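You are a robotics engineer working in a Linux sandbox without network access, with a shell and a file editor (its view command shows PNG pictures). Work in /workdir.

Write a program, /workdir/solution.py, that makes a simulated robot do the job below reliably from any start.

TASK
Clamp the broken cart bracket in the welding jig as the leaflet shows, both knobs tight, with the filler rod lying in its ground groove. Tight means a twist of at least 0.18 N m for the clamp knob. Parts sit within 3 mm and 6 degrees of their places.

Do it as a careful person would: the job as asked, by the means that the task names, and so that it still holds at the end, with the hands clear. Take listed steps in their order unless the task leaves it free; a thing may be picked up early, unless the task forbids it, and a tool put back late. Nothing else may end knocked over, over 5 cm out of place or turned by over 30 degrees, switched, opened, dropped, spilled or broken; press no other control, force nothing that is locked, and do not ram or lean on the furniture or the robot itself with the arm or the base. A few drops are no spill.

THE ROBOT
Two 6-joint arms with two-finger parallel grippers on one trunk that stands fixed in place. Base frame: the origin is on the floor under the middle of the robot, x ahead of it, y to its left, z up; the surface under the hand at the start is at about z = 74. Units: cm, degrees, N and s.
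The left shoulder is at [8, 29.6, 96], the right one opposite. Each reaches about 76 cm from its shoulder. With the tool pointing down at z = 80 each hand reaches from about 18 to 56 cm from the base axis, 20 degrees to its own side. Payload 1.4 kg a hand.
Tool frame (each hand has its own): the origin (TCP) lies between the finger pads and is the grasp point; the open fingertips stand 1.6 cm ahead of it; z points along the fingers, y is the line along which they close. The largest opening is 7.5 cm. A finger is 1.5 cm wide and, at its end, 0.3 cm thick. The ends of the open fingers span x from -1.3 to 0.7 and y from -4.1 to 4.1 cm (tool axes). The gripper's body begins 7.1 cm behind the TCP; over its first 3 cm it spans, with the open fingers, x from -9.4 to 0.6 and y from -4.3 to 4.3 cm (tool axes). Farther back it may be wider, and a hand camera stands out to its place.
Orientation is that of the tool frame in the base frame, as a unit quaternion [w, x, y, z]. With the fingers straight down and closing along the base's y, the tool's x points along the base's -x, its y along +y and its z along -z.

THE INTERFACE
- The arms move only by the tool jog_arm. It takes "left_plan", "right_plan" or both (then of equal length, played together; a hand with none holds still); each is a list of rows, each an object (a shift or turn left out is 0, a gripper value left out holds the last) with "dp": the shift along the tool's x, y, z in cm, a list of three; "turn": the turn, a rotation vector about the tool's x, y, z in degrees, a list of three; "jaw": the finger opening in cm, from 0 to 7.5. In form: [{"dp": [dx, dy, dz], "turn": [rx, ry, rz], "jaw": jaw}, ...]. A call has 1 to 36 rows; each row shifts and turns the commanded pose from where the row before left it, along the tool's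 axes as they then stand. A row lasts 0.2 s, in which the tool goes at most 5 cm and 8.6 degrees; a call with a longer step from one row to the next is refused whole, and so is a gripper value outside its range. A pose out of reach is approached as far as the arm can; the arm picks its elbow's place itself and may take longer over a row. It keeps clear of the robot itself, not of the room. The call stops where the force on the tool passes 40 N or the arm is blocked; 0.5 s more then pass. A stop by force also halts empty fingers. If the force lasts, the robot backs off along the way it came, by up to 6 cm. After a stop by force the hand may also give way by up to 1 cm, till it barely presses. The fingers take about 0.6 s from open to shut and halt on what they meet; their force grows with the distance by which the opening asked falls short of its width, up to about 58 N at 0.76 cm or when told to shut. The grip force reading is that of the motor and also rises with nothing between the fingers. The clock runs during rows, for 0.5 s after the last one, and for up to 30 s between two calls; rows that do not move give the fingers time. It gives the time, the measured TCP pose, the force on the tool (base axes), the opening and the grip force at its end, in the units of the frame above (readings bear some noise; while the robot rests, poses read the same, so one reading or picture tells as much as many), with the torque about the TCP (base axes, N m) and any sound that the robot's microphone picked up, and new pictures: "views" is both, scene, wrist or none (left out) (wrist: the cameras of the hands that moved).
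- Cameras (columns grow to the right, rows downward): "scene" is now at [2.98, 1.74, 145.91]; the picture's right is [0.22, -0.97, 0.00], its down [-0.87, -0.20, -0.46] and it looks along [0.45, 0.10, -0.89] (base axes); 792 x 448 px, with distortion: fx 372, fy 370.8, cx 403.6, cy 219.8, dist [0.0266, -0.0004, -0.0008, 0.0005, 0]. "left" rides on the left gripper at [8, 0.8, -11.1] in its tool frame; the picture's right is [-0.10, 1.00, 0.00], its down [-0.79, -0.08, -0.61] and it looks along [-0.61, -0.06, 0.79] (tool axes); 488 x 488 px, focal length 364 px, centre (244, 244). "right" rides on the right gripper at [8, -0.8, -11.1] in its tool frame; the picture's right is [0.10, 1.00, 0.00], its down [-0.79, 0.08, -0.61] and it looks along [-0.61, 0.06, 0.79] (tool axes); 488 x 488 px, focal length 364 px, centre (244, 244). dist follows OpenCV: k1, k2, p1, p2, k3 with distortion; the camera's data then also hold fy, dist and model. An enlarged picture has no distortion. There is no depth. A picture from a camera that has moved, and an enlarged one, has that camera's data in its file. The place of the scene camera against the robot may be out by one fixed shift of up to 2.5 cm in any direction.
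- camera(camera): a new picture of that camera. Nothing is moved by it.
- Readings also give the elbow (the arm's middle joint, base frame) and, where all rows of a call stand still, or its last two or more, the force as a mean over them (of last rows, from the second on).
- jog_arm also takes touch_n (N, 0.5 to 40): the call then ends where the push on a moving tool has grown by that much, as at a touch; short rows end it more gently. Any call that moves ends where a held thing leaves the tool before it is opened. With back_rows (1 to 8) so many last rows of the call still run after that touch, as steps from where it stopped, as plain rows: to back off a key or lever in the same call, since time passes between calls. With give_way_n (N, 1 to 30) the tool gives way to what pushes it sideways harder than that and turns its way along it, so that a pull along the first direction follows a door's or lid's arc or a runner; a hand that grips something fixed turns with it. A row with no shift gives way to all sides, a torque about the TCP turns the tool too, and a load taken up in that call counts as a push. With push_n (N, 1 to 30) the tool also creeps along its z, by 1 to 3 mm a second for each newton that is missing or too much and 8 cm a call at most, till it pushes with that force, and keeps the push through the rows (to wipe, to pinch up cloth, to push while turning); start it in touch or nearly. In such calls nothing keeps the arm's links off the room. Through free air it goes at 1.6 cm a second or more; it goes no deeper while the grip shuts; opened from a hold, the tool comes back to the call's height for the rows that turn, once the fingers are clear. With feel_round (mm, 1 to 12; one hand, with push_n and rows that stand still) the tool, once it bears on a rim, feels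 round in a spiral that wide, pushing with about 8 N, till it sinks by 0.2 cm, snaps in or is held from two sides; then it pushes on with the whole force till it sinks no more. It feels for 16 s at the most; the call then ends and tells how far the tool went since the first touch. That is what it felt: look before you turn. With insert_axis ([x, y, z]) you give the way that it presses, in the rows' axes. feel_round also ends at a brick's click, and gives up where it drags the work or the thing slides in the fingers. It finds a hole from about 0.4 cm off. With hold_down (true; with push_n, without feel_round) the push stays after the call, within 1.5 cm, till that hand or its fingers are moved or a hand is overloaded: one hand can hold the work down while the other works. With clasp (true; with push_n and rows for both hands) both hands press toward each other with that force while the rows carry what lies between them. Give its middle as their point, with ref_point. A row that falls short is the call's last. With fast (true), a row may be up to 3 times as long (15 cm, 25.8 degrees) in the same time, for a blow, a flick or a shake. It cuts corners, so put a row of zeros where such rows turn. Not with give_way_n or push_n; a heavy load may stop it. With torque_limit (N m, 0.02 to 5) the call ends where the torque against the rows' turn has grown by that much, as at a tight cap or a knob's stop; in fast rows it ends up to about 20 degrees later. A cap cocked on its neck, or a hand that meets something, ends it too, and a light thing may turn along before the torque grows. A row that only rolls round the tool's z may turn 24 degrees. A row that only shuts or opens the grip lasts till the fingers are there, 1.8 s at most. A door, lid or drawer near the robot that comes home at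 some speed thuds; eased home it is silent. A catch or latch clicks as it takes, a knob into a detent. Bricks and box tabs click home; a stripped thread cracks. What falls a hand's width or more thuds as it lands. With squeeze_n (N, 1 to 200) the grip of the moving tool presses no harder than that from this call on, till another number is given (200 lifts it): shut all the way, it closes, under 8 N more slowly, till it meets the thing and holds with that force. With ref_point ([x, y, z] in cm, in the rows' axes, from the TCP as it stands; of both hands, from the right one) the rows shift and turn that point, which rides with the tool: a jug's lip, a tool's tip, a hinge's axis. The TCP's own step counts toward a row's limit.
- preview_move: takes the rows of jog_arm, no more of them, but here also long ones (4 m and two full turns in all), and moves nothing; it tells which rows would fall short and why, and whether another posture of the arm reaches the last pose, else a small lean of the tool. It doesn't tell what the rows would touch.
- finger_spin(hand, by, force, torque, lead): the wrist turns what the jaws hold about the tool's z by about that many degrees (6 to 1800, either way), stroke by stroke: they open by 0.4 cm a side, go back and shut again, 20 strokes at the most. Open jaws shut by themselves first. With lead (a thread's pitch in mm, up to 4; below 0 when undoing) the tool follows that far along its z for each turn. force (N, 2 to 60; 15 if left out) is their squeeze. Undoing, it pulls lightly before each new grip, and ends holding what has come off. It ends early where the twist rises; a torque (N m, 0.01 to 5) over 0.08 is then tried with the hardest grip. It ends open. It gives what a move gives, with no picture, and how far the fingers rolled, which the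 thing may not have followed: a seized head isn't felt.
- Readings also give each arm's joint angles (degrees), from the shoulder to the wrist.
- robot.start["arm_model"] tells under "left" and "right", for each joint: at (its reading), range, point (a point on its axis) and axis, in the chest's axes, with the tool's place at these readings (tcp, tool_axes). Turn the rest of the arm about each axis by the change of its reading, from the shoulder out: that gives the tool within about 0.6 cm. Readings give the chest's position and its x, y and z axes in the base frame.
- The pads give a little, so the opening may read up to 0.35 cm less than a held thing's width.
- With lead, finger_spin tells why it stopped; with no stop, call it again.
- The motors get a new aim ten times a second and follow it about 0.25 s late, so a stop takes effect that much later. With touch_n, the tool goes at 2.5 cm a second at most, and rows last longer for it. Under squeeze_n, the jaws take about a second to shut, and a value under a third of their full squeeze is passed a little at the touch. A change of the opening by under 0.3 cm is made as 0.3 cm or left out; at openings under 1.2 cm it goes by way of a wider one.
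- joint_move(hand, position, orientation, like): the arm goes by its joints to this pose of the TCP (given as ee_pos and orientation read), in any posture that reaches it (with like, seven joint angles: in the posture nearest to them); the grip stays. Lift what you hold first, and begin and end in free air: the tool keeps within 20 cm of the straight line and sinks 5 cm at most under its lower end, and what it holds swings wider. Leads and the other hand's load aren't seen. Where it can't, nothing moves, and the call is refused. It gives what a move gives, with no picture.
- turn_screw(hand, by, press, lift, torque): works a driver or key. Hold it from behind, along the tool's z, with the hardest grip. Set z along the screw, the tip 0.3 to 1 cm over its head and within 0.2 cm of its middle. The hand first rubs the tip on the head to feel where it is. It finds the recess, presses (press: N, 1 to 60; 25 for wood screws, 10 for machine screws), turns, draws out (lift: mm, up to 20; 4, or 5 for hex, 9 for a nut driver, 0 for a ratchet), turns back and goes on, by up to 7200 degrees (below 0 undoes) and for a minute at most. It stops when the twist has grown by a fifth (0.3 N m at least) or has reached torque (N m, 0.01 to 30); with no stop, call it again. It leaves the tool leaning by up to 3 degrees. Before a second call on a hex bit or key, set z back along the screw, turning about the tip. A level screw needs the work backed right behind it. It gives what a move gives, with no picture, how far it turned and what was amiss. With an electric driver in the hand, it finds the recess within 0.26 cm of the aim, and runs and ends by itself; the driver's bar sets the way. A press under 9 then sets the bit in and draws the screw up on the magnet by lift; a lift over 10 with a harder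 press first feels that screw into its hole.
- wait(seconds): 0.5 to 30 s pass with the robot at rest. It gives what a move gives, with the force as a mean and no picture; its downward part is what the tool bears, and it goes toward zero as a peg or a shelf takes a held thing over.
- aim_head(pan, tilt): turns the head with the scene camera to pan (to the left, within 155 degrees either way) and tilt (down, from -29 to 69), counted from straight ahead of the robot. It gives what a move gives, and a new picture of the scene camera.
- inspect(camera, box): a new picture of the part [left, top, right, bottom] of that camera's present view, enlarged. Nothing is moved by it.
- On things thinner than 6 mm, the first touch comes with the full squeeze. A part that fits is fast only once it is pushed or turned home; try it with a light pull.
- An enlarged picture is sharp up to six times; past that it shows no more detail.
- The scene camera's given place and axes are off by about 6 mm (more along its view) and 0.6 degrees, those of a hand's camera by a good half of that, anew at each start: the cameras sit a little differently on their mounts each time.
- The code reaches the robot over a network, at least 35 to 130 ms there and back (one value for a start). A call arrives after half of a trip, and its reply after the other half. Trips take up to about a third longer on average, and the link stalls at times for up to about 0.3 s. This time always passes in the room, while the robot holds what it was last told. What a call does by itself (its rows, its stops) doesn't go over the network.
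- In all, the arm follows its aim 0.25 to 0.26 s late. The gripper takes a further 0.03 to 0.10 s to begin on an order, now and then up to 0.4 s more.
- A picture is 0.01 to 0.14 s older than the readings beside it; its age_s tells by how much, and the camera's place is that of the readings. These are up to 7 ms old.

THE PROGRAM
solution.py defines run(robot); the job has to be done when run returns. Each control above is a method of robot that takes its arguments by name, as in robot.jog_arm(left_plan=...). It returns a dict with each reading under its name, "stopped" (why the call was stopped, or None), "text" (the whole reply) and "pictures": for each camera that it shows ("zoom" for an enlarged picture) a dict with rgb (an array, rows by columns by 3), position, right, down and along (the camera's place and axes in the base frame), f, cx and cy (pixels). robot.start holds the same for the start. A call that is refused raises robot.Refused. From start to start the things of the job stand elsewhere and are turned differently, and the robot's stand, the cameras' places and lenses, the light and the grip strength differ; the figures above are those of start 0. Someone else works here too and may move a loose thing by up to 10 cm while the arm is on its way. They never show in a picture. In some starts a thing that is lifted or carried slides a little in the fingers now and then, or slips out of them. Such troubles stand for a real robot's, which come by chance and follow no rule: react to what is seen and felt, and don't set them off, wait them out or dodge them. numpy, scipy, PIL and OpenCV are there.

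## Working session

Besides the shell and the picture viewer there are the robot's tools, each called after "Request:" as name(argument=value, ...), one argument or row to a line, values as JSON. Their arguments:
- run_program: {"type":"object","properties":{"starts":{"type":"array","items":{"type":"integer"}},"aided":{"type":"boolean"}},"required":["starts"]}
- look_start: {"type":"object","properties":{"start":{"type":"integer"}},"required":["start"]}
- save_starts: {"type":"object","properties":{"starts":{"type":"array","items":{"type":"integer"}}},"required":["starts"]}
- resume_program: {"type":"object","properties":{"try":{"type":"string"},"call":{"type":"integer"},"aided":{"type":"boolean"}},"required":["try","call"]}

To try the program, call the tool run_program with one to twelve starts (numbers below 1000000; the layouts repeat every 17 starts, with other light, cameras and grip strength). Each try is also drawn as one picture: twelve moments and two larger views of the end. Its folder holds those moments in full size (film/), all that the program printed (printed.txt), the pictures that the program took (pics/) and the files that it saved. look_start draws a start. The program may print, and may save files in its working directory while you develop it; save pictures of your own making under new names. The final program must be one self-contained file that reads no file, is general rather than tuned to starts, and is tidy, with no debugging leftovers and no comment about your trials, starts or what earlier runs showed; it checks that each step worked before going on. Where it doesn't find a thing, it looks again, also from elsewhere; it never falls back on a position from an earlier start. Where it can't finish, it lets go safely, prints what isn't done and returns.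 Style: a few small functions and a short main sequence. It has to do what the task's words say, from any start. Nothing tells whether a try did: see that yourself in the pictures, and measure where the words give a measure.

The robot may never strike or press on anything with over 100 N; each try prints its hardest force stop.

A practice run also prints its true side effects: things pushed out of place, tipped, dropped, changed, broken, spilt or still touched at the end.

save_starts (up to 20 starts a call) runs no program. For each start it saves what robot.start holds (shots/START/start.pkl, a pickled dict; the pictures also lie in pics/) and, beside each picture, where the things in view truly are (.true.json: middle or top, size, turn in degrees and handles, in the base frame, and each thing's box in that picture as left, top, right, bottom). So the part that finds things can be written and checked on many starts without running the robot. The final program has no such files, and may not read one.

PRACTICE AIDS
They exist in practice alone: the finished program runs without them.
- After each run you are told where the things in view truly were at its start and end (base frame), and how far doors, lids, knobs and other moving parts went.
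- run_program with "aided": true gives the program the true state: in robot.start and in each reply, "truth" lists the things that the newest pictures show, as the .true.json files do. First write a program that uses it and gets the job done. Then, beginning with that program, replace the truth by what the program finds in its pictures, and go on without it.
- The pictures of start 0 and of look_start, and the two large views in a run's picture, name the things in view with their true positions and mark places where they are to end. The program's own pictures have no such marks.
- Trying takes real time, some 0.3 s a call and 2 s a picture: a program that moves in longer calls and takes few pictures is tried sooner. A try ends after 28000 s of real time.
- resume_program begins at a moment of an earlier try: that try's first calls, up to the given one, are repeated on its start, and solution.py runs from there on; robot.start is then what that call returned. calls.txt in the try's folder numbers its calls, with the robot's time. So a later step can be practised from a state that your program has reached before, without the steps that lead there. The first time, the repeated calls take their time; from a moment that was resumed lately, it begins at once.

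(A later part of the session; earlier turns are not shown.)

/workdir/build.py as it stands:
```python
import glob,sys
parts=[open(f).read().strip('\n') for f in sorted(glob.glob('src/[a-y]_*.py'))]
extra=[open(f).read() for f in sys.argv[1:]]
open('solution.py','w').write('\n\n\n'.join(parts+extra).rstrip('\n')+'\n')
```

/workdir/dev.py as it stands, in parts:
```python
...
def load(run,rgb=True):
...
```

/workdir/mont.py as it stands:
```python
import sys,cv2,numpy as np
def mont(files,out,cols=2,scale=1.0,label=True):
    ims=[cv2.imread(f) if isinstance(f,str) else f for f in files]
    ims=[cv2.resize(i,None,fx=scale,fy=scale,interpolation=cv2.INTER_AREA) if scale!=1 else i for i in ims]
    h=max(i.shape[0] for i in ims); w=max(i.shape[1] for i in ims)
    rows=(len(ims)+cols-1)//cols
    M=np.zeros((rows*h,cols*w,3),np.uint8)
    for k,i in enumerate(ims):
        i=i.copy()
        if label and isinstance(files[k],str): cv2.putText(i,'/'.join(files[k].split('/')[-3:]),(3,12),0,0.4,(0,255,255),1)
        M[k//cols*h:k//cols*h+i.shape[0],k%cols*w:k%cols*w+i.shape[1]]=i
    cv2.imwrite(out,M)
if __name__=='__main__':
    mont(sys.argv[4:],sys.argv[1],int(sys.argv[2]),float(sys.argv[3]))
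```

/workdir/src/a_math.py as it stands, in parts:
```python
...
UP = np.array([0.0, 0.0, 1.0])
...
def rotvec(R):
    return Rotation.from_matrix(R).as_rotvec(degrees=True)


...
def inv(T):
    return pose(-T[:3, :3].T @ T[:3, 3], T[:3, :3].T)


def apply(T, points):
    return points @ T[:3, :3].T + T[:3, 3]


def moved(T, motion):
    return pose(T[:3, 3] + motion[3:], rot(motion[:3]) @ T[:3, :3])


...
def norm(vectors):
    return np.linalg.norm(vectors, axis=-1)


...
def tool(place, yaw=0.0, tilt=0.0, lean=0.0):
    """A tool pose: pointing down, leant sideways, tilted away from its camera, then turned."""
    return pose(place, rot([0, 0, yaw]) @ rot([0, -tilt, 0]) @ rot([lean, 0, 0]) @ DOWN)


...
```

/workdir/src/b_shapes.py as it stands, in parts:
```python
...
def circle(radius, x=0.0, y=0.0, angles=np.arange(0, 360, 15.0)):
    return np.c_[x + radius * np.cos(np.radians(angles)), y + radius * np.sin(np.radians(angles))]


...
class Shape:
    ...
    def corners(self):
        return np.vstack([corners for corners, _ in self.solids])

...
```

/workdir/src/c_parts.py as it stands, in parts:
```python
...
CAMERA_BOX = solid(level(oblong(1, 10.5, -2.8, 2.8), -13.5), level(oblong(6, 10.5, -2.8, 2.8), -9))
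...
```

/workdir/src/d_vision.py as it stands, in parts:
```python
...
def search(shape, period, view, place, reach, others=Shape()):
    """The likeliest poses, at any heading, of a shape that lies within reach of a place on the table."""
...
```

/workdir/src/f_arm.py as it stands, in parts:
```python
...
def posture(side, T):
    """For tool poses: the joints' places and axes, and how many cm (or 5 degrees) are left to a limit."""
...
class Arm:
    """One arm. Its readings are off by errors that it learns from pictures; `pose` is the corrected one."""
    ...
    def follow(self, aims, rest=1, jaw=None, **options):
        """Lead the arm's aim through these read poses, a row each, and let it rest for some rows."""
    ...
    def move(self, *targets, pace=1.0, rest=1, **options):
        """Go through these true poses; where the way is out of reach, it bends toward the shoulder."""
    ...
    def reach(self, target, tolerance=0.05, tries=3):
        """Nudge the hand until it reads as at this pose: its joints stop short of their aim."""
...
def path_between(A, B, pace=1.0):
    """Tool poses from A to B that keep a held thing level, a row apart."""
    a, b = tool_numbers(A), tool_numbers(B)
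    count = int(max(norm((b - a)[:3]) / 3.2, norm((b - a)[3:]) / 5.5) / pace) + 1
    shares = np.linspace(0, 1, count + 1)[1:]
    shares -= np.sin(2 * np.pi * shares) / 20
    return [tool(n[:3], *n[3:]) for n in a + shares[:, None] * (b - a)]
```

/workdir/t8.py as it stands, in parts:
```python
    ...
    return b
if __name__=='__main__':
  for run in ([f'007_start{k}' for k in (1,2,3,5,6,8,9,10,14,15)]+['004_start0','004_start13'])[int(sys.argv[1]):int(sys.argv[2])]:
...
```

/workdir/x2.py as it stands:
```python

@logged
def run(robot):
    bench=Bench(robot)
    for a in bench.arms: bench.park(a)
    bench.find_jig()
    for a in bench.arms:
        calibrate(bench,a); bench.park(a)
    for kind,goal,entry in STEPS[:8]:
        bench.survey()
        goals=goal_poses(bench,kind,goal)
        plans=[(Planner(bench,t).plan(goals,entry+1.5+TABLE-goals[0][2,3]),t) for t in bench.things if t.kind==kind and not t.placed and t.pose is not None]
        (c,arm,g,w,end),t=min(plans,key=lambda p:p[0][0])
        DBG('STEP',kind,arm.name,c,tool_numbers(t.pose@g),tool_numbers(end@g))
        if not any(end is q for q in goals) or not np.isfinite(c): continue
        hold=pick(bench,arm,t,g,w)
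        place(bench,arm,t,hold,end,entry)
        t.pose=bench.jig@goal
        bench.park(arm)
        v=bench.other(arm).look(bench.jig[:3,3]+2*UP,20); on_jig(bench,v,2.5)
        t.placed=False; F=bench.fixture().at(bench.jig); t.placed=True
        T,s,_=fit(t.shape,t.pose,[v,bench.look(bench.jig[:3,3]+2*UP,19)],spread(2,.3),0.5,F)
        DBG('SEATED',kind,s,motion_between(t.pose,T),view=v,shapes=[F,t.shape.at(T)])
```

Request:
run_program(
  starts=[15],
)

```text
start 15: the program ran to its end; ended at 246 s after 224 calls; force stops 0; side effects: none; picture: runs/011_start15/film.png
truly, at the start (base frame, cm): backing block middle [37.3, 20.6, 75.0], turned -6.0 degrees; heel bar middle [28.1, -33.4, 75.4], turned 13.0 degrees; locating pin middle [58.6, 19.6, 77.2], turned -70.0 degrees; round bracket half middle [28.9, -1.4, 75.0], turned -77.0 degrees; square bracket half middle [28.5, -43.7, 75.0], turned -166.0 degrees; clamp strap middle [29.8, 10.1, 74.5], turned -171.0 degrees; clamp strap middle [43.2, 11.0, 74.5], turned -59.0 degrees; filler rod middle [26.6, -19.5, 75.6], turned -68.0 degrees; clamp knob middle [29.9, -11.7, 75.1], turned 1.0 degrees; clamp knob middle [51.8, -34.0, 75.1], turned 97.0 degrees; rod rest middle [26.6, -19.5, 74.8], turned -68.0 degrees; pin block middle [57.8, 21.7, 75.1], turned -70.0 degrees
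truly, at the end (base frame, cm): backing block middle [42.7, -7.8, 76.6], turned 91.0 degrees; heel bar middle [28.1, -33.4, 75.4], turned 13.0 degrees; locating pin middle [42.5, -16.5, 77.1], turned -107.0 degrees; locating pin middle [42.5, 0.5, 77.1], turned -106.0 degrees; round bracket half middle [28.9, -1.4, 75.0], turned -77.0 degrees; square bracket half middle [28.5, -43.7, 75.0], turned -166.0 degrees; clamp strap middle [29.8, 10.1, 74.5], turned -171.0 degrees; clamp strap middle [43.2, 11.0, 74.5], turned -59.0 degrees; filler rod middle [26.6, -19.5, 75.6], turned -68.0 degrees; clamp knob middle [29.9, -11.7, 75.1], turned 1.0 degrees; clamp knob middle [51.8, -34.0, 75.1], turned 97.0 degrees; rod rest middle [26.6, -19.5, 74.8], turned -68.0 degrees; console lid middle [36.5, -54.5, 75.2], turned -90.0 degrees; ball cup middle [44.5, -50.5, 75.1], turned -90.0 degrees; drink holder middle [27.5, -58.8, 76.8], turned -90.0 degrees; ball cup middle [44.5, -57.1, 75.1], turned -90.0 degrees
Traceback (most recent call last):
  File "solution.py", line 1116, in run
    try: f(robot)
         ~^^^^^^^
  File "solution.py", line 1140, in run
    hold=pick(bench,arm,t,g,w)
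  File "solution.py", line 1018, in pick
    raise Trouble(f"the fingers missed the {thing.kind}")
<run_path>.Trouble: the fingers missed the heel
```

```bash
cd /workdir && cat runs/011_start15/dbg.txt | cut -c1-200 | head -150
```

```text
[1 1s]    short ['left hand out of reach, approached as far as the arm can: row 9 (row 9: joint 4 at its end (1 is at the shoulder); short by 0.9 cm and 1.0 degrees)'] [-0.85 -0.98 -1.04 -0.58  0.72  
[2 2s]    short ['right hand out of reach, approached as far as the arm can: row 8 (row 8: joint 4 at its end (1 is at the shoulder); short by 1.1 cm and 2.0 degrees)'] [ 0.85 -1.39  1.39 -0.52 -0.81 
[9 8s] jig left 0.89 [-0.51  2.12  4.46  0.01  1.61 -1.35] d001
[12 11s] mount left 6.50 6.50 0.94 [  7.86   0.76 -10.9 ] d002
[14 11s] mount left 4 4.00 0.93 [  7.87   0.8  -10.91] d003
[16 12s] mount left 1.50 1.51 0.90 [  7.89   0.83 -10.92] d004
[18 13s] jig left 0.86 [-1.83 -0.58 -0.32 -1.2  -1.68  0.78] d005
[20 15s] jig left 0.88 [ 0.03  0.26 -0.06 -0.06  0.27  0.06] d006
[22 18s] jig left 0.88 [-0.25  0.38  0.04 -0.08 -0.02  0.02] d007
[24 21s] jig left 0.83 [-0.18 -0.11 -0.08  0.22 -0.25  0.06] d008
[25 22s]    short ['left hand out of reach, approached as far as the arm can: row 15 (row 15: joint 4 at its end (1 is at the shoulder); short by 2.1 cm and 0.0 degrees)'] [ 0.15  0.66 -0.18 -0.75  1.
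[26 23s] jig right 0.87 [-3.4  -3.34  4.16 -0.31 -0.57 -0.11] d009
[29 26s] mount right 6.50 6.50 0.91 [  7.81  -0.62 -10.93] d010
[31 26s] mount right 4 4.00 0.93 [  7.81  -0.64 -10.96] d011
[33 27s] mount right 1.50 1.51 0.93 [  7.82  -0.65 -10.97] d012
[35 28s] jig right 0.89 [ 0.63 -0.31  0.41  0.05  0.51  0.12] d013
[37 30s] jig right 0.87 [-0.3   0.64  0.07 -0.1  -0.21  0.1 ] d014
[39 33s] jig right 0.85 [ 0.51 -0.07 -0.15 -0.02 -0.05  0.1 ] d015
[41 35s] jig right 0.80 [-0.11 -0.13  0.13  0.15  0.13  0.14] d016
[42 36s]    short ['right hand out of reach, approached as far as the arm can: row 12 (row 12: joint 4 at its end (1 is at the shoulder); short by 1.2 cm and 0.0 degrees)'] [ 0.14  0.16  0.17 -0.4  -0
[46 39s]    found block 0.84 (array([39.01, 20.47]), 83)
[46 40s]    found heel 0.93 (array([ 29.05, -34.11]), 102)
[46 40s]    found strap 0.93 (array([31.4,  9.6]), -82)
[46 40s]    found strap 0.93 (array([45.21, 10.84]), 30)
[46 42s]    found round 0.89 (array([29.69,  1.31]), 12)
[46 44s]    found square 0.87 (array([ 26.29, -45.18]), 103)
[46 44s]    found knob 0.74 (array([ 31.02, -12.14]), 0)
[46 44s]    found knob 0.71 (array([ 53.  , -35.18]), 24)
[46 45s]    found pin block 0.64 (array([59.85, 21.23]), 19)
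[46 47s]    found rod rest 0.78 (array([ 27.69, -19.96]), 21)
[46 47s] STEP block left 0.25 [ 39.08  21.07  76.82 -97.2   25.    -0.  ] [43.3  -8.56 77.51 -0.83 25.    0.  ]
[46 47s]    travel left [ 39.08  21.07  80.72 -97.2   25.    -0.  ] hits 0 back 0 cruise 88.63
[48 52s]    locate block 0.75 [-0.91  0.16 -0.67  0.11 -0.52  0.06] d017
[49 53s]       reach [-0.11 -0.26  0.02  0.04  0.02  0.08]
[50 53s]    locate block 0.74 [ 0.21 -0.26  0.67  0.05  0.14  0.14] d018
[51 54s]       reach [ 0.04  0.45  0.24 -0.07  0.08 -0.07]
[52 54s]       reach [-0.06 -0.05 -0.14 -0.08  0.04  0.1 ]
[54 55s]    gripped 3.16 3.20 [-0.17 -0.03 -0.05 -0.02 -0.1   0.04] [1.9 0.6 0.7]
[55 57s]    travel left [43.28 -8.66 80.9  -0.66 24.94 -0.06] hits 0 back 0 cruise 85.98
[57 61s]       on jig 0.76 [ 0.   -0.42  0.13  0.01  0.12  0.11]
[58 62s]       on jig 0.76 [-0.27  0.23 -0.04 -0.13  0.3  -0.58]
[58 62s]    measure 0.77 slid [-0.68  0.35  0.35 -0.16 -0.1   0.04] hand [-0.03  0.29 -0.11  0.04 -0.07 -0.05] d019 d020
[58 62s]   miss [ 0.49 -1.62  0.13  0.39  0.01 -2.44]
[59 62s]       reach [ 0.11  0.01  0.06 -0.01  0.11 -0.01]
[60 63s]       reach [-0.29  0.   -0.27  0.1   0.04  0.09]
[61 64s]       reach [-0.3  -0.1  -0.16 -0.01 -0.09  0.1 ]
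[63 65s]       on jig 0.77 [ 0.09 -0.51  0.27  0.17  0.13  0.16]
[64 65s]       on jig 0.78 [-0.1   0.33  0.03 -0.18  0.28 -0.51]
[64 65s]    measure 0.71 slid [ 0.   -0.08 -0.3   0.01 -0.01 -0.02] hand [-0.11  0.37 -0.23 -0.08 -0.08 -0.09] d021 d022
[64 65s]   miss [ 0.01 -0.12  0.73  0.09 -0.   -0.46]
[65 66s]       reach [ 0.48  0.11  0.13  0.04  0.07 -0.16]
[66 67s]       reach [ 0.06  0.09 -0.08 -0.04  0.02  0.02]
[67 67s]       reach [-0.19  0.09 -0.03  0.01  0.05 -0.03]
[69 68s]       on jig 0.79 [ 0.06 -0.37  0.06  0.08  0.05  0.09]
[70 69s]       on jig 0.77 [-0.1   0.33  0.01 -0.17  0.27 -0.51]
[70 69s]    measure 0.66 slid [-0.56 -0.83 -0.48 -0.04 -0.04 -0.02] hand [-0.06  0.28 -0.05 -0.03 -0.03 -0.06] d023 d024
[70 69s]   miss [ 0.29  0.93  0.39  0.08 -0.12  0.19]
[71 69s]       reach [ 0.38  0.22  0.05 -0.08  0.09 -0.27]
[72 70s]       reach [-0.03 -0.01 -0.17 -0.02  0.04  0.02]
[73 71s]       reach [-0.03 -0.26 -0.17 -0.01  0.04  0.02]
[75 72s]       on jig 0.78 [-0.01 -0.25  0.07  0.14  0.12  0.04]
[76 72s]       on jig 0.77 [-0.15  0.34 -0.02 -0.17  0.26 -0.5 ]
[76 72s]    measure 0.57 slid [-1.21  0.68 -1.42  0.02 -0.09 -0.01] hand [-0.01  0.21 -0.06 -0.09 -0.09 -0.02] d025 d026
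[76 72s]   miss [ 1.2  -0.79  1.42  0.16  0.05  0.2 ]
[77 73s]       reach [ 0.04  0.14  0.58 -0.06  0.02 -0.14]
[78 74s]       reach [ 0.24  0.15 -0.32  0.03 -0.02  0.02]
[79 74s]       reach [-0.11 -0.12 -0.29 -0.05  0.06 -0.04]
[81 76s]       on jig 0.78 [ 0.11 -0.22  0.11 -0.   -0.01  0.06]
[82 76s]       on jig 0.78 [-0.07  0.32  0.02 -0.16  0.27 -0.51]
[82 76s]    measure 0.64 slid [1.8  0.2  2.08 0.04 0.13 0.01] hand [-0.1   0.18 -0.09  0.02  0.02 -0.05] d027 d028
[82 76s]   miss [-1.89 -0.33 -1.87 -0.14 -0.36  0.16]
[83 77s]       reach [-0.41  0.05 -0.1  -0.01 -0.05  0.06]
[84 78s]       reach [-0.05  0.06 -0.13  0.01 -0.01 -0.05]
[85 79s]       reach [-0.06  0.2  -0.14  0.01  0.   -0.05]
[87 80s]       on jig 0.76 [ 0.   -0.24  0.05  0.11  0.08  0.03]
[88 80s]       on jig 0.77 [-0.07  0.32  0.04 -0.17  0.26 -0.5 ]
[88 80s]    measure 0.67 slid [-0.55  0.21 -1.26 -0.03 -0.06  0.  ] hand [-0.01  0.21 -0.04 -0.08 -0.07 -0.01] d029 d030
[88 80s]   miss [ 0.75 -0.56  1.63  0.15  0.18 -0.02]
[89 81s]       reach [ 0.33  0.03  0.24 -0.03  0.12 -0.1 ]
[90 81s]       reach [-0.    0.02  0.16  0.05 -0.04  0.02]
[91 82s]       reach [-0.29  0.01 -0.15  0.01  0.01  0.  ]
[93 83s]    down 0 2 lag 0.44 [ 0.02 -0.   -0.11 -0.05  0.03 -0.25] [ 0.6 -0.9  2.6] [0.08 0.2  0.03]
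[94 84s]    down 1 2 lag 0.96 [ 0.34 -0.24  0.08  0.06  0.16 -0.42] [-1.   0.2 11.6] [0.12 0.22 0.01]
[95 85s]       on jig 0.78 [ 0.3   0.06  0.25 -0.01  0.13 -0.23]
[96 86s]       on jig 0.78 [-0.08  0.32  0.02 -0.13  0.25 -0.53]
[96 86s]    measure 0.66 slid [0.41 0.35 1.29 0.   0.06 0.  ] hand [-0.27 -0.05 -0.23  0.   -0.08  0.2 ] d031 d032
[99 88s]    short ['left hand out of reach, approached as far as the arm can: row 17 (row 17: joint 4 at its end (1 is at the shoulder); short by 2.1 cm and 1.0 degrees)'] [ 0.2  -0.03 -1.63 -0.85  1.
[100 89s]       on jig 0.70 [-0.3   0.41  0.03 -0.19  0.21 -0.47]
[101 90s] SEATED block 0.52 [ 1.95 -4.09  2.19  0.    0.07 -0.41] d033
[105 94s] STEP pin left 0.51 [ 58.39  23.45  79.37 -11.05  35.    -0.  ] [ 43.27 -16.63  79.26 -45.83  35.    -0.  ]
[105 94s]    travel left [ 58.39  23.45  84.57 -11.05  35.    -0.  ] hits 0 back 0 cruise 88.88
[107 97s]    locate pin 0.68 [-0.12  0.86  0.03 -0.49 -0.48 -0.17] d034
[108 98s]       reach [ 0.01  0.1   0.03  0.08 -0.08 -0.03]
[109 99s]       reach [ 0.01  0.09  0.03 -0.03  0.01  0.13]
[111 99s]    locate pin 0.70 [ 0.12 -0.39 -0.13  0.08  0.05  0.01] d035
[112 100s]       reach [-0.14 -0.33 -0.12  0.1   0.09 -0.17]
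[113 100s]       reach [-0.08  0.02 -0.23 -0.02 -0.03  0.05]
[114 101s]    gripped 1.07 1.20 [-0.    0.    0.    0.01  0.01  0.01] [ 0.3  0.6 -0.8]
[115 102s]    travel left [ 43.3  -16.61  83.66 -45.66  35.     0.1 ] hits 0 back 0 cruise 88.06
[117 106s]       on jig 0.75 [ 0.18  0.48  0.1  -0.05  0.31 -0.18]
[118 107s]       on jig 0.71 [-0.17  0.46  0.12 -0.21  0.17 -0.43]
[118 107s]    measure 0.90 slid [ 0.19  0.09  0.01  0.09 -0.04 -0.07] hand [ 0.03 -0.31 -0.07 -0.08 -0.16  0.06] d036 d037
[118 107s]   miss [-0.09  0.62  0.28  0.08  0.21 -2.48]
[119 108s]       reach [-0.18  0.26  0.17  0.04 -0.02  0.06]
[120 108s]       reach [ 0.1   0.11 -0.11 -0.05  0.01  0.  ]
[121 109s]       reach [-0.14 -0.2  -0.14 -0.13  0.07 -0.11]
[123 110s]       on jig 0.73 [-0.14  0.42 -0.16 -0.01  0.09  0.02]
[124 111s]       on jig 0.67 [ 0.06  0.3   0.16 -0.17  0.2  -0.44]
[124 111s]    measure 0.84 slid [ 0.01 -0.01  0.21 -0.01  0.01  0.  ] hand [ 0.14 -0.36  0.15 -0.04 -0.1  -0.06] d038 d039
[124 111s]   miss [-0.22 -0.2  -0.43  0.11 -0.2  -0.25]
[125 111s]       reach [ 0.03  0.13 -0.02 -0.03 -0.03 -0.28]
[126 112s]       reach [ 0.04  0.16  0.02  0.02  0.06 -0.01]
[127 112s]       reach [ 0.04  0.16  0.02  0.02  0.05 -0.01]
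[129 114s]       on jig 0.73 [-0.02  0.29  0.04  0.02  0.16 -0.09]
[130 114s]       on jig 0.68 [ 0.04  0.3   0.15 -0.17  0.2  -0.44]
[130 114s]    measure 0.82 slid [ 0.09  0.1   0.38 -0.    0.   -0.  ] hand [ 0.04 -0.25 -0.03 -0.06 -0.13  0.05] d040 d041
[130 114s]   miss [ 0.18 -0.43 -0.21  0.    0.14 -0.13]
[131 115s]       reach [ 0.09 -0.27 -0.15  0.1  -0.01  0.22]
[132 115s]       reach [-0.08 -0.04  0.25 -0.04 -0.13  0.12]
[133 116s]       reach [-0.19  0.39 -0.05 -0.04  0.1  -0.26]
[135 118s]       on jig 0.73 [-0.24  0.32 -0.14 -0.    0.04 -0.02]
[136 118s]       on jig 0.66 [ 0.09  0.3   0.14 -0.17  0.2  -0.43]
[136 118s]    measure 0.64 slid [ 1.83  1.7   1.31 -0.08  0.08 -0.05] hand [ 0.23 -0.28  0.13 -0.02 -0.07 -0.02] d042 d043
[136 118s]   miss [-1.91 -1.65 -1.41  0.03 -0.18  0.23]
[137 119s]       reach [-0.33 -0.47  0.    0.03 -0.09  0.2 ]
[138 120s]       reach [ 0.14  0.12  0.06  0.07 -0.01 -0.15]
[139 120s]       reach [ 0.38  0.42  0.09 -0.14  0.12 -0.15]
[141 121s]       on jig 0.74 [-0.23  0.2  -0.21  0.01 -0.    0.03]
[142 122s]       on jig 0.66 [ 0.13  0.27  0.17 -0.16  0.2  -0.44]
[142 122s]    measure 0.84 slid [-1.95 -1.73 -0.11  0.08 -0.09  0.05] hand [ 0.21 -0.18  0.19 -0.01 -0.03 -0.06] d044 d045
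[142 122s]   miss [ 1.61  1.45  0.01 -0.05 -0.01  0.05]
[143 123s]       reach [ 0.46  0.34  0.15 -0.01  0.04 -0.13]
[144 123s]       reach [-0.07 -0.28 -0.19 -0.04  0.04  0.02]
[145 124s]       reach [-0.34 -0.17 -0.05  0.12 -0.07  0.26]
[147 126s]       on jig 0.73 [-0.21  0.26 -0.14  0.04  0.04 -0.  ]
[148 126s]       on jig 0.66 [ 0.08  0.29  0.16 -0.16  0.19 -0.43]
[148 126s]    measure 0.84 slid [-0.16 -0.05  0.2  -0.   -0.    0.01] hand [ 0.19 -0.24  0.13 -0.05 -0.06 -0.03] d046 d047
[148 126s]   miss [-0.    0.01 -0.28  0.02 -0.06  0.02]
[149 127s]       reach [ 0.02  0.16 -0.16  0.03  0.07 -0.09]
[150 127s]       reach [ 0.2  -0.1   0.21 -0.05 -0.04 -0.02]
[151 128s]       reach [ 0.01  0.1   0.23  0.07  0.09 -0.08]
[153 129s]    down 0 3 lag 0.22 [ 0.17  0.32 -0.1  -0.04  0.03 -0.55] [-3.7  3.3  4.3] [ 0.06  0.   -0.02]
[154 130s]    down 1 3 lag 0.03 [ 0.17  0.33 -0.1   0.    0.07 -1.52] [-1.   1.3  0.1] [-0.02  0.   -0.01]
[155 131s]    down 2 3 lag 0.06 [ 0.1   0.24  0.01  0.01  0.09 -2.26] [-0.2  0.6  1.7] [ 0.02  0.07 -0.01]
[156 132s]       on jig 0.72 [-0.17  0.21 -0.29  0.09  0.1  -0.07]
[157 133s]       on jig 0.70 [ 0.19  0.2   0.19 -0.13  0.21 -0.44]
[157 133s]    measure 0.70 slid [-0.19 -0.47 -0.04  0.02 -0.02  0.02] hand [ 0.17 -0.19  0.27 -0.06 -0.11  0.03] d048 d049
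[160 136s]    short ['left hand out of reach, approached as far as the arm can: row 18 (row 18: joint 4 at its end (1 is at the shoulder); short by 0.4 cm and 0.0 degrees)'] [-0.1   0.46  0.73 -1.13  
[161 137s]       on jig 0.68 [-0.3   0.38  0.07 -0.17  0.15 -0.44]
[162 137s] SEATED pin 0.79 [-0.08 -0.09 -0.11  0.02 -0.01  0.14] d050
```

```bash
cd /workdir && R=runs/011_start15; python3 mont.py v/a.png 3 0.7 $R/d019.jpg $R/d025.jpg $R/d027.jpg $R/d020.jpg $R/d026.jpg $R/d028.jpg; tail -22 $R/dbg.txt | cut -c1-200
```

```text
[214 178s] STEP heel right 0.04 [ 28.53 -34.21  76.95  12.27  20.    -0.  ] [49.77 -9.17 78.58 89.17 20.   -0.  ]
[214 178s]    travel right [ 28.53 -34.21  81.55  12.27  20.    -0.  ] hits 26 back 0 cruise 89.23
[216 181s]    locate heel 0.87 [-0.15  0.13 -0.03 -0.03  0.    0.36] d066
[217 181s]       reach [ 0.12  0.12  0.11 -0.05 -0.03 -0.01]
[218 182s]    locate heel 0.88 [-0.16 -0.    0.22 -0.05  0.02  0.04] d067
[219 182s]    short ["right hand out of reach, approached as far as the arm can: row 1 (row 1: the arm would meet the robot's body; short by 0.6 cm and 0.0 degrees)"] [-0.14  0.35  0.29 -0.25  0.   -2
[219 182s]       reach [-0.04  0.12  0.34 -0.09 -0.02 -2.19]
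[220 183s]    short ["right hand out of reach, approached as far as the arm can: row 1 (row 1: the arm would meet the robot's body; short by 0.7 cm and 0.0 degrees)"] [-0.06  0.15  0.34 -0.11 -0.02 -2
[220 183s]       reach [-0.04  0.12  0.34 -0.09 -0.02 -2.19]
[221 183s]    short ["right hand out of reach, approached as far as the arm can: row 1 (row 1: the arm would meet the robot's body; short by 0.7 cm and 0.0 degrees)"] [-0.06  0.15  0.34 -0.11 -0.02 -2
[222 183s]    gripped 0.00 1.58 [-0.   -0.   -0.   -0.01  0.    0.01] [0.7 0.5 0.9]
[224 184s] Traceback (most recent call last):
  File "solution.py", line 1116, in run
    try: f(robot)
         ~^^^^^^^
  File "solution.py", line 1140, in run
    hold=pick(bench,arm,t,g,w)
  File "solution.py", line 1018, in pick
    raise Trouble(f"the fingers missed the {thing.kind}")
<run_path>.Trouble: the fingers missed the heel

[224 184s] spent {'jog_arm': (132, 110), 'aim_head': (1, 1), 'inspect': (49, 27), 'camera': (42, 21)}
```

View /workdir/v/a.png

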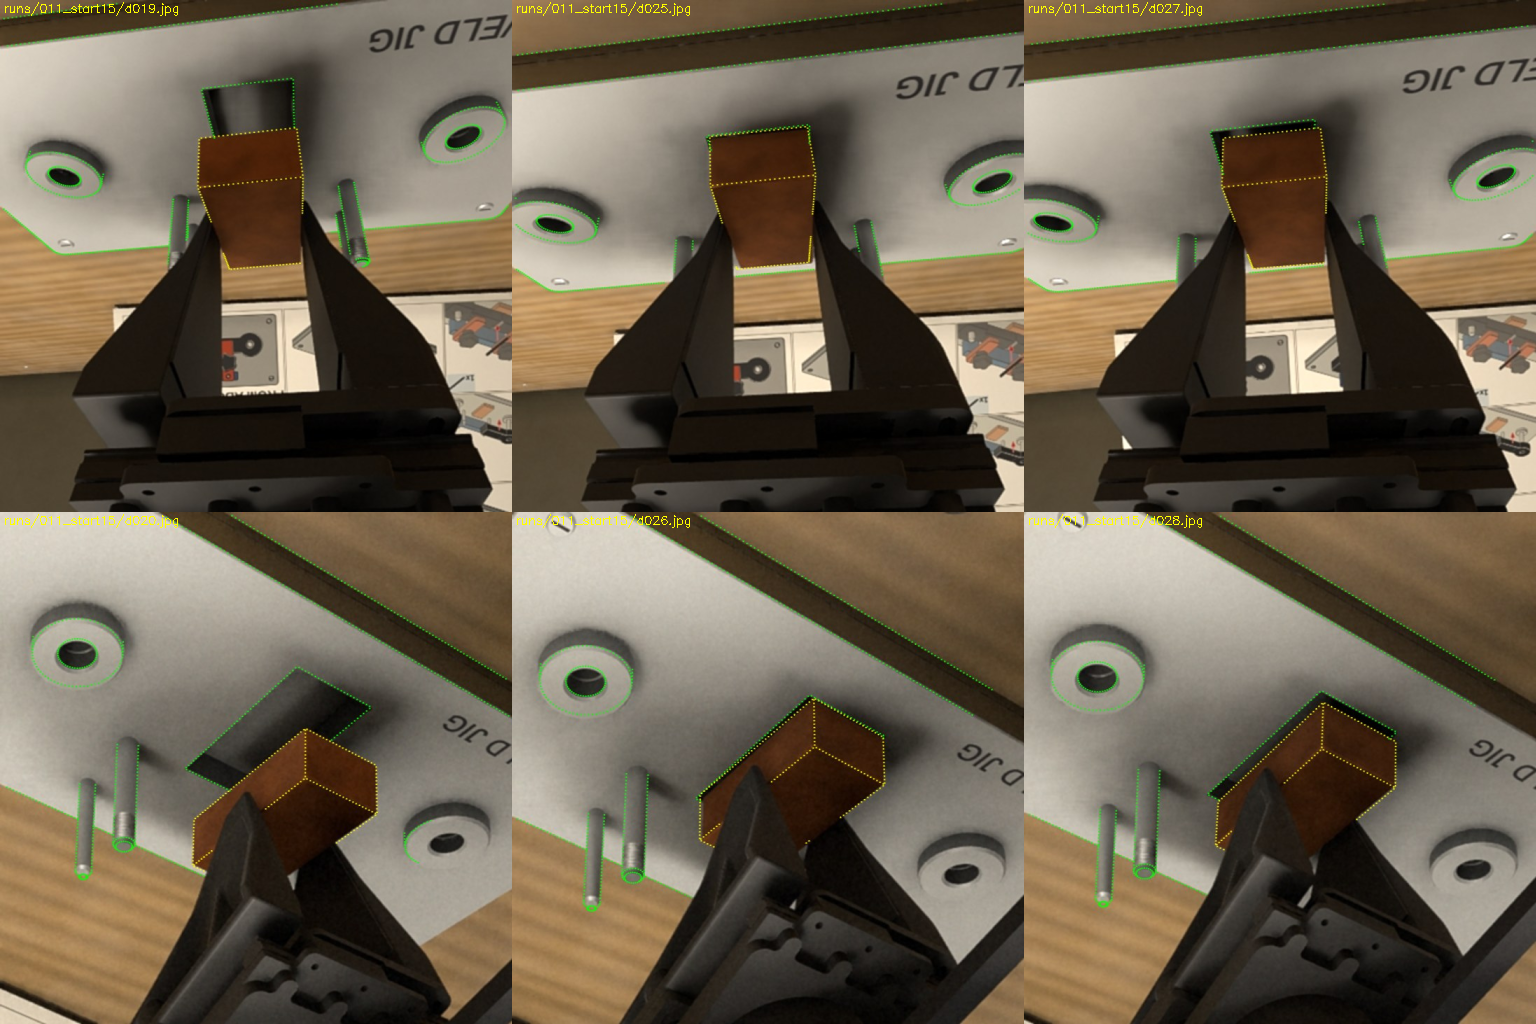

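```bash
cd /workdir
cat > x3.py <<'E'

def rows_to(A,B):
    S=inv(A)@B; return {"dp":S[:3,3].tolist(),"turn":rotvec(S[:3,:3]).tolist()}
@logged
def run(robot):
    arm=Arm(robot,'left'); res=[]
    for az in (0,-40):
      for yaw in (0,-50,-90):
        for tilt in (-10,10,25,40):
          for z in (77,85,95,110):
            Ts=[tool((6+r*np.cos(np.radians(az)),30+r*np.sin(np.radians(az)),z),az+yaw,tilt) for r in np.arange(40,8,-1.0)]
            Ts=[arm.read]+Ts
            r=robot.preview_move(left_plan=[rows_to(a,b) for a,b in zip(Ts,Ts[1:])])
            res.append((az,yaw,tilt,z,r['text']))
    pickle.dump(res,open('prev.pkl','wb'))
    data=[]; rng=np.random.default_rng(0)
    T=tool((43,-2,84),-20,25); arm.move(T,rest=8)
    def step(d,tag,**k):
        arm.follow(path_between(arm.aim,moved(arm.aim,np.r_[0,0,0,d]),k.pop('pace',0.3)),**k); data.append((tag,arm.aim,arm.read))
    for ax in range(3):
        for s in (1,-1):
            for k in range(10): step(np.eye(3)[ax]*s*0.07,f'ramp{ax}{s}')
    for k in range(30): step(rng.normal(0,0.2,3),'rand')
    for k in range(6):
        step(np.array([-.5,.5,1.]),'up'); step(np.array([.5,-.5,-1.]),'down')
    for k in range(6):
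        step(np.array([0,0,1.]),'vup'); step(np.array([0,0,-1.]),'vdown',pace=0.05)
    for k in range(4): step(np.zeros(3),'still',rest=5)
    pickle.dump(data,open('fric.pkl','wb'))
E
python3 build.py dbg.py x3.py
```

```text
(no output)
```

Request:
run_program(
  starts=[15],
)

```text
start 15: the program ran to its end; ended at 134 s after 215 calls; force stops 0; side effects: none; picture: runs/012_start15/film.png
truly, at the start (base frame, cm): backing block middle [37.3, 20.6, 75.0], turned -6.0 degrees; heel bar middle [28.1, -33.4, 75.4], turned 13.0 degrees; locating pin middle [58.6, 19.6, 77.2], turned -70.0 degrees; round bracket half middle [28.9, -1.4, 75.0], turned -77.0 degrees; square bracket half middle [28.5, -43.7, 75.0], turned -166.0 degrees; clamp strap middle [29.8, 10.1, 74.5], turned -171.0 degrees; clamp strap middle [43.2, 11.0, 74.5], turned -59.0 degrees; filler rod middle [26.6, -19.5, 75.6], turned -68.0 degrees; clamp knob middle [29.9, -11.7, 75.1], turned 1.0 degrees; clamp knob middle [51.8, -34.0, 75.1], turned 97.0 degrees; rod rest middle [26.6, -19.5, 74.8], turned -68.0 degrees; pin block middle [57.8, 21.7, 75.1], turned -70.0 degrees
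truly, at the end (base frame, cm): backing block middle [37.3, 20.6, 75.0], turned -6.0 degrees; heel bar middle [28.1, -33.4, 75.4], turned 13.0 degrees; locating pin middle [58.6, 19.6, 77.2], turned -70.0 degrees; round bracket half middle [28.9, -1.4, 75.0], turned -77.0 degrees; square bracket half middle [28.5, -43.7, 75.0], turned -166.0 degrees; clamp strap middle [29.8, 10.1, 74.5], turned -171.0 degrees; clamp strap middle [43.2, 11.0, 74.5], turned -59.0 degrees; filler rod middle [26.6, -19.5, 75.6], turned -68.0 degrees; clamp knob middle [29.9, -11.7, 75.1], turned 1.0 degrees; clamp knob middle [51.8, -34.0, 75.1], turned 97.0 degrees; rod rest middle [26.6, -19.5, 74.8], turned -68.0 degrees; pin block middle [57.8, 21.7, 75.1], turned -70.0 degrees; weld set-up leaflet middle [74.0, -3.4, 87.3], turned -95.0 degrees
```

```bash
cd /workdir && cat > t10.py <<'E'
from dev import *
import re
def joints(side,T):
    P,A,_=posture(side,T); z=T[:3,2]; x=T[:3,0]
    def ang(a,b,ax): return np.degrees(np.arctan2(np.cross(a,b)@ax,a@b))
    out=P[1]-P[0]; link=P[4]-P[3]
    return np.array([ang(np.array([1.,0,0]),out,UP),ang(UP,P[2]-P[1],A[1]),ang(P[2]-P[1],P[3]-P[2],A[1]),ang(P[3]-P[2],link,A[1]),ang(link,z,A[4]),ang(A[4],x,z)])
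if __name__=='__main__':
    R=pickle.load(open('runs/012_start15/prev.pkl','rb'))
    print(R[5][4][:900])
    D=pickle.load(open('runs/012_start15/fric.pkl','rb'))
    qa=np.array([joints(1,d[1]) for d in D]); qr=np.array([joints(1,d[2]) for d in D])
    import matplotlib; matplotlib.use('Agg'); import matplotlib.pyplot as P
    f,ax=P.subplots(6,1,figsize=(14,12))
    for j in range(6): ax[j].plot(qa[:,j],'.-'); ax[j].plot(qr[:,j],'.-'); ax[j].grid()
    P.tight_layout(); P.savefig('v/a.png',dpi=90)
E
python3 t10.py
```

```text
left hand would fall short: row 23, 24, 25, 26, 27, 28, 29, 30, 31, 32 (row 23: the arm would meet the robot's body; short by 0.9 cm and 0.0 degrees; no clear posture reaches the last pose from here)Traceback (most recent call last):
  File "/workdir/t10.py", line 13, in <module>
    import matplotlib; matplotlib.use('Agg'); import matplotlib.pyplot as P
    ^^^^^^^^^^^^^^^^^
ModuleNotFoundError: No module named 'matplotlib'
```

```bash
cd /workdir && cat >> dev.py <<'E'
def plot(series,out='v/a.png',w=1300,h=170):
    ims=[]
    for ys in series:
        im=np.full((h,w,3),255,np.uint8); lo=min(np.min(y) for y in ys); hi=max(np.max(y) for y in ys)+1e-9
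        for y,c in zip(ys,[(255,0,0),(0,0,255),(0,150,0),(0,0,0)]):
            p=np.c_[np.linspace(50,w-5,len(y)),h-8-(np.array(y)-lo)/(hi-lo)*(h-16)].astype(np.int32)
            cv2.polylines(im,[p],False,c,1,cv2.LINE_AA)
            for q in p: cv2.circle(im,tuple(q.tolist()),2,c,-1)
        cv2.putText(im,f'{hi:.2f}',(0,14),0,.45,0); cv2.putText(im,f'{lo:.2f}',(0,h-4),0,.45,0); im[-1]=0; ims.append(im)
    cv2.imwrite(out,np.vstack(ims))
E
python3 - <<'E'
s=open('/workdir/t10.py').read()
s=s[:s.index("    import matplotlib")]+'''    plot([[qa[:,j],qr[:,j]] for j in range(6)])
    for az,yaw,tilt,z,t in R:
        m=re.search(r"row (\\d+): ([^;]*)",t)
        if az==0 or yaw==-90:
            r=41-int(m[1]) if m else 0
            T=tool((6+r*np.cos(np.radians(az)),30+r*np.sin(np.radians(az)),z),az+yaw,tilt); q=joints(1,T)
            C=apply(T,CAMERA_BOX.corners()); k=norm(C[:,:2]-(6,30)).argmin()
            print(az,yaw,tilt,z,r,m[2].replace("the arm would meet the robot's","")[:12] if m else '',q[1:4].round(),round(norm(C[k,:2]-(6,30)),1),round(C[k,2]),round(float(posture(1,T)[2]),1))
'''
s=s.replace("    print(R[5][4][:900])\n","")
open('/workdir/t10.py','w').write(s)
E
python3 t10.py
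```

```text
0 0 -10 77 11  body [ 11. 139.  39.] 3.6 88 12.5
0 0 -10 85 14  body [ -0. 125.  65.] 5.9 96 7.4
0 0 -10 95 40 joint 4 at i [ 60.  10. 120.] 31.3 106 -3.6
0 0 -10 110 40 joint 4 at i [ 52.   0. 138.] 31.3 121 -7.7
0 0 10 77 20  body [  8. 137.  25.] 7.8 88 15.4
0 0 10 85 18  body [-13. 132.  51.] 6.0 96 10.2
0 0 10 95 11  body [-37. 122.  85.] 2.9 102 3.3
0 0 10 110 40 joint 4 at i [ 45.   0. 125.] 27.5 121 -4.7
0 0 25 77 24  body [  6. 143.   6.] 9.2 85 16.1
0 0 25 85 19  body [-27. 142.  39.] 4.7 93 12.5
0 0 25 95 17  body [-38. 124.  69.] 3.3 103 6.5
0 0 25 110 14 joint 4 at i [-32.  85. 103.] 2.9 114 -0.2
0 0 40 77 25  body [  7. 155. -22.] 8.7 81 10.5
0 0 40 85 19  body [-46. 155.  31.] 3.6 89 14.1
0 0 40 95 21  body [-44. 131.  53.] 5.1 99 9.8
0 0 40 110 0  [-28.  90. 158.] 9.9 120 -12.4
0 -50 -10 77 14  body [ 13. 137.  39.] 7.9 88 12.6
0 -50 -10 85 13  body [ -7. 131.  64.] 7.2 100 7.6
0 -50 -10 95 40 joint 4 at i [ 46.  36. 106.] 32.6 106 -0.8
0 -50 -10 110 40 joint 4 at i [ 50.  -0. 137.] 32.6 121 -7.1
0 -50 10 77 16  body [ -0. 146.  27.] 9.6 84 14.4
0 -50 10 85 14  body [-24. 139.  58.] 8.1 93 8.7
0 -50 10 95 10  body [-40. 123.  90.] 5.0 103 2.3
0 -50 10 110 40 joint 4 at i [ 45.  -0. 129.] 30.7 121 -5.4
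0 -50 25 77 19  body [ -0. 148.  18.] 11.8 81 12.6
0 -50 25 85 14  body [-35. 145.  58.] 7.9 91 8.8
0 -50 25 95 10  body [-48. 125.  92.] 4.9 107 2.0
0 -50 25 110 40 joint 4 at i [ 34.  16. 115.] 29.8 118 -2.6
0 -50 40 77 20  body [  3. 151.  10.] 12.6 77 10.2
0 -50 40 85 14  body [-36. 148.  60.] 7.9 95 7.9
0 -50 40 95 11  body [-44. 127.  98.] 6.1 105 0.7
0 -50 40 110 19 joint 4 at i [-23.  84. 105.] 11.9 110 -0.6
0 -90 -10 77 16  body [  9. 143.  33.] 13.3 90 10.5
0 -90 -10 85 14  body [-15. 138.  62.] 11.3 98 7.9
0 -90 -10 95 10  body [-32. 123.  95.] 7.3 108 1.3
0 -90 -10 110 40 joint 4 at i [ 46.  -0. 135.] 37.2 123 -6.7
0 -90 10 77 16  body [ -0. 146.  33.] 13.6 90 6.6
0 -90 10 85 14  body [-25. 139.  64.] 11.7 98 6.8
0 -90 10 95 11  body [-38. 122.  95.] 8.9 108 1.4
0 -90 10 110 40 joint 4 at i [ 45.  -0. 135.] 37.3 123 -6.7
0 -90 25 77 16  body [  2. 144.  38.] 14.8 89 3.2
0 -90 25 85 14  body [-21. 138.  69.] 13.0 97 2.9
0 -90 25 95 11  body [-34. 121. 100.] 10.5 107 0.3
0 -90 25 110 40 joint 4 at i [ 45.   0. 137.] 37.8 122 -7.0
0 -90 40 77 17 joint 6 at i [ 14. 136.  48.] 17.1 87 -0.3
0 -90 40 85 16 joint 6 at i [ -5. 131.  73.] 16.2 95 -0.6
0 -90 40 95 16 joint 6 at i [-15. 114. 100.] 16.2 105 -0.6
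0 -90 40 110 40 joint 4 at i [ 47.   0. 141.] 38.4 120 -7.9
-40 -90 -10 77 40 the arm woul [44. 82. 56.] 37.2 90 7.7
-40 -90 -10 85 40 the arm woul [36. 76. 70.] 37.2 98 6.4
-40 -90 -10 95 40 the arm woul [31. 60. 90.] 37.2 108 2.3
-40 -90 -10 110 40 joint 4 at i [ 46.   0. 135.] 37.2 123 -6.7
-40 -90 10 77 26  body [ 18. 123.  38.] 23.4 90 6.2
-40 -90 10 85 19  body [-11. 130.  60.] 16.5 98 6.5
-40 -90 10 95 11  body [-38. 122.  95.] 8.9 108 1.4
-40 -90 10 110 40 joint 4 at i [ 45.   0. 135.] 37.3 123 -6.7
-40 -90 25 77 24  body [ 16. 127.  41.] 22.2 89 4.0
-40 -90 25 85 18  body [-11. 131.  64.] 16.6 97 3.5
-40 -90 25 95 11  body [-34. 121. 100.] 10.5 107 0.3
-40 -90 25 110 40 joint 4 at i [ 45.   0. 137.] 37.8 122 -7.0
-40 -90 40 77 21  body [ 19. 128.  48.] 20.5 87 0.7
-40 -90 40 85 18  body [ -2. 128.  72.] 17.9 95 0.0
-40 -90 40 95 17 joint 6 at i [-13. 113.  99.] 17.1 105 -0.3
-40 -90 40 110 40 joint 4 at i [ 47.   0. 141.] 38.4 120 -7.9
```

View /workdir/v/a.png

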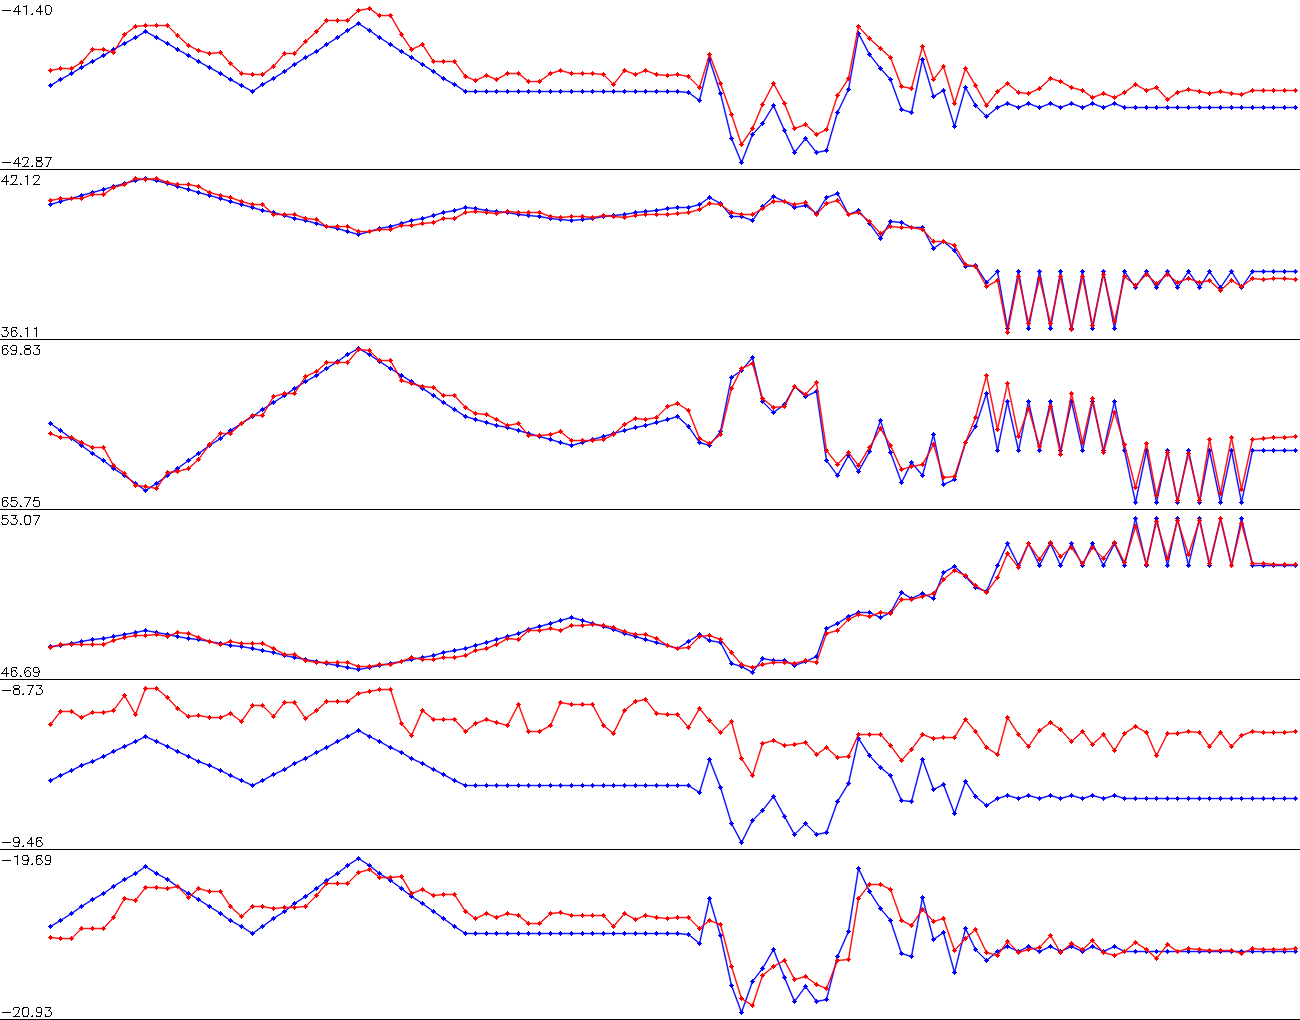

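```bash
cd /workdir && cat > t11.py <<'E'
from dev import *
D=pickle.load(open('runs/012_start15/fric.pkl','rb'))
a=np.array([d[1][:3,3] for d in D]); r=np.array([d[2][:3,3] for d in D])
plot([[a[:60,j],r[:60,j]] for j in range(3)]+[[r[:,j]-a[:,j]] for j in range(3)])
L=load('012_start15',False)
print([ (e[2]['left_ee_pos'],e[2]['left_orientation'],e[2]['left_joint angles']) for e in L[-9:-6]])
E
python3 t11.py
```

```text
[([42.52, -1.67, 86.29], [0.212, 0.169, 0.962, -0.039], [42.2, 38.1, 0.0, 81.1, 37.5, 99.0, 20.4]), ([42.54, -1.69, 87.15], [0.211, 0.169, 0.962, -0.039], [42.2, 37.7, 0.0, 79.8, 39.2, 99.0, 20.4]), ([42.52, -1.67, 86.25], [0.212, 0.169, 0.962, -0.039], [42.2, 38.1, 0.0, 81.2, 37.4, 99.0, 20.4])]
```

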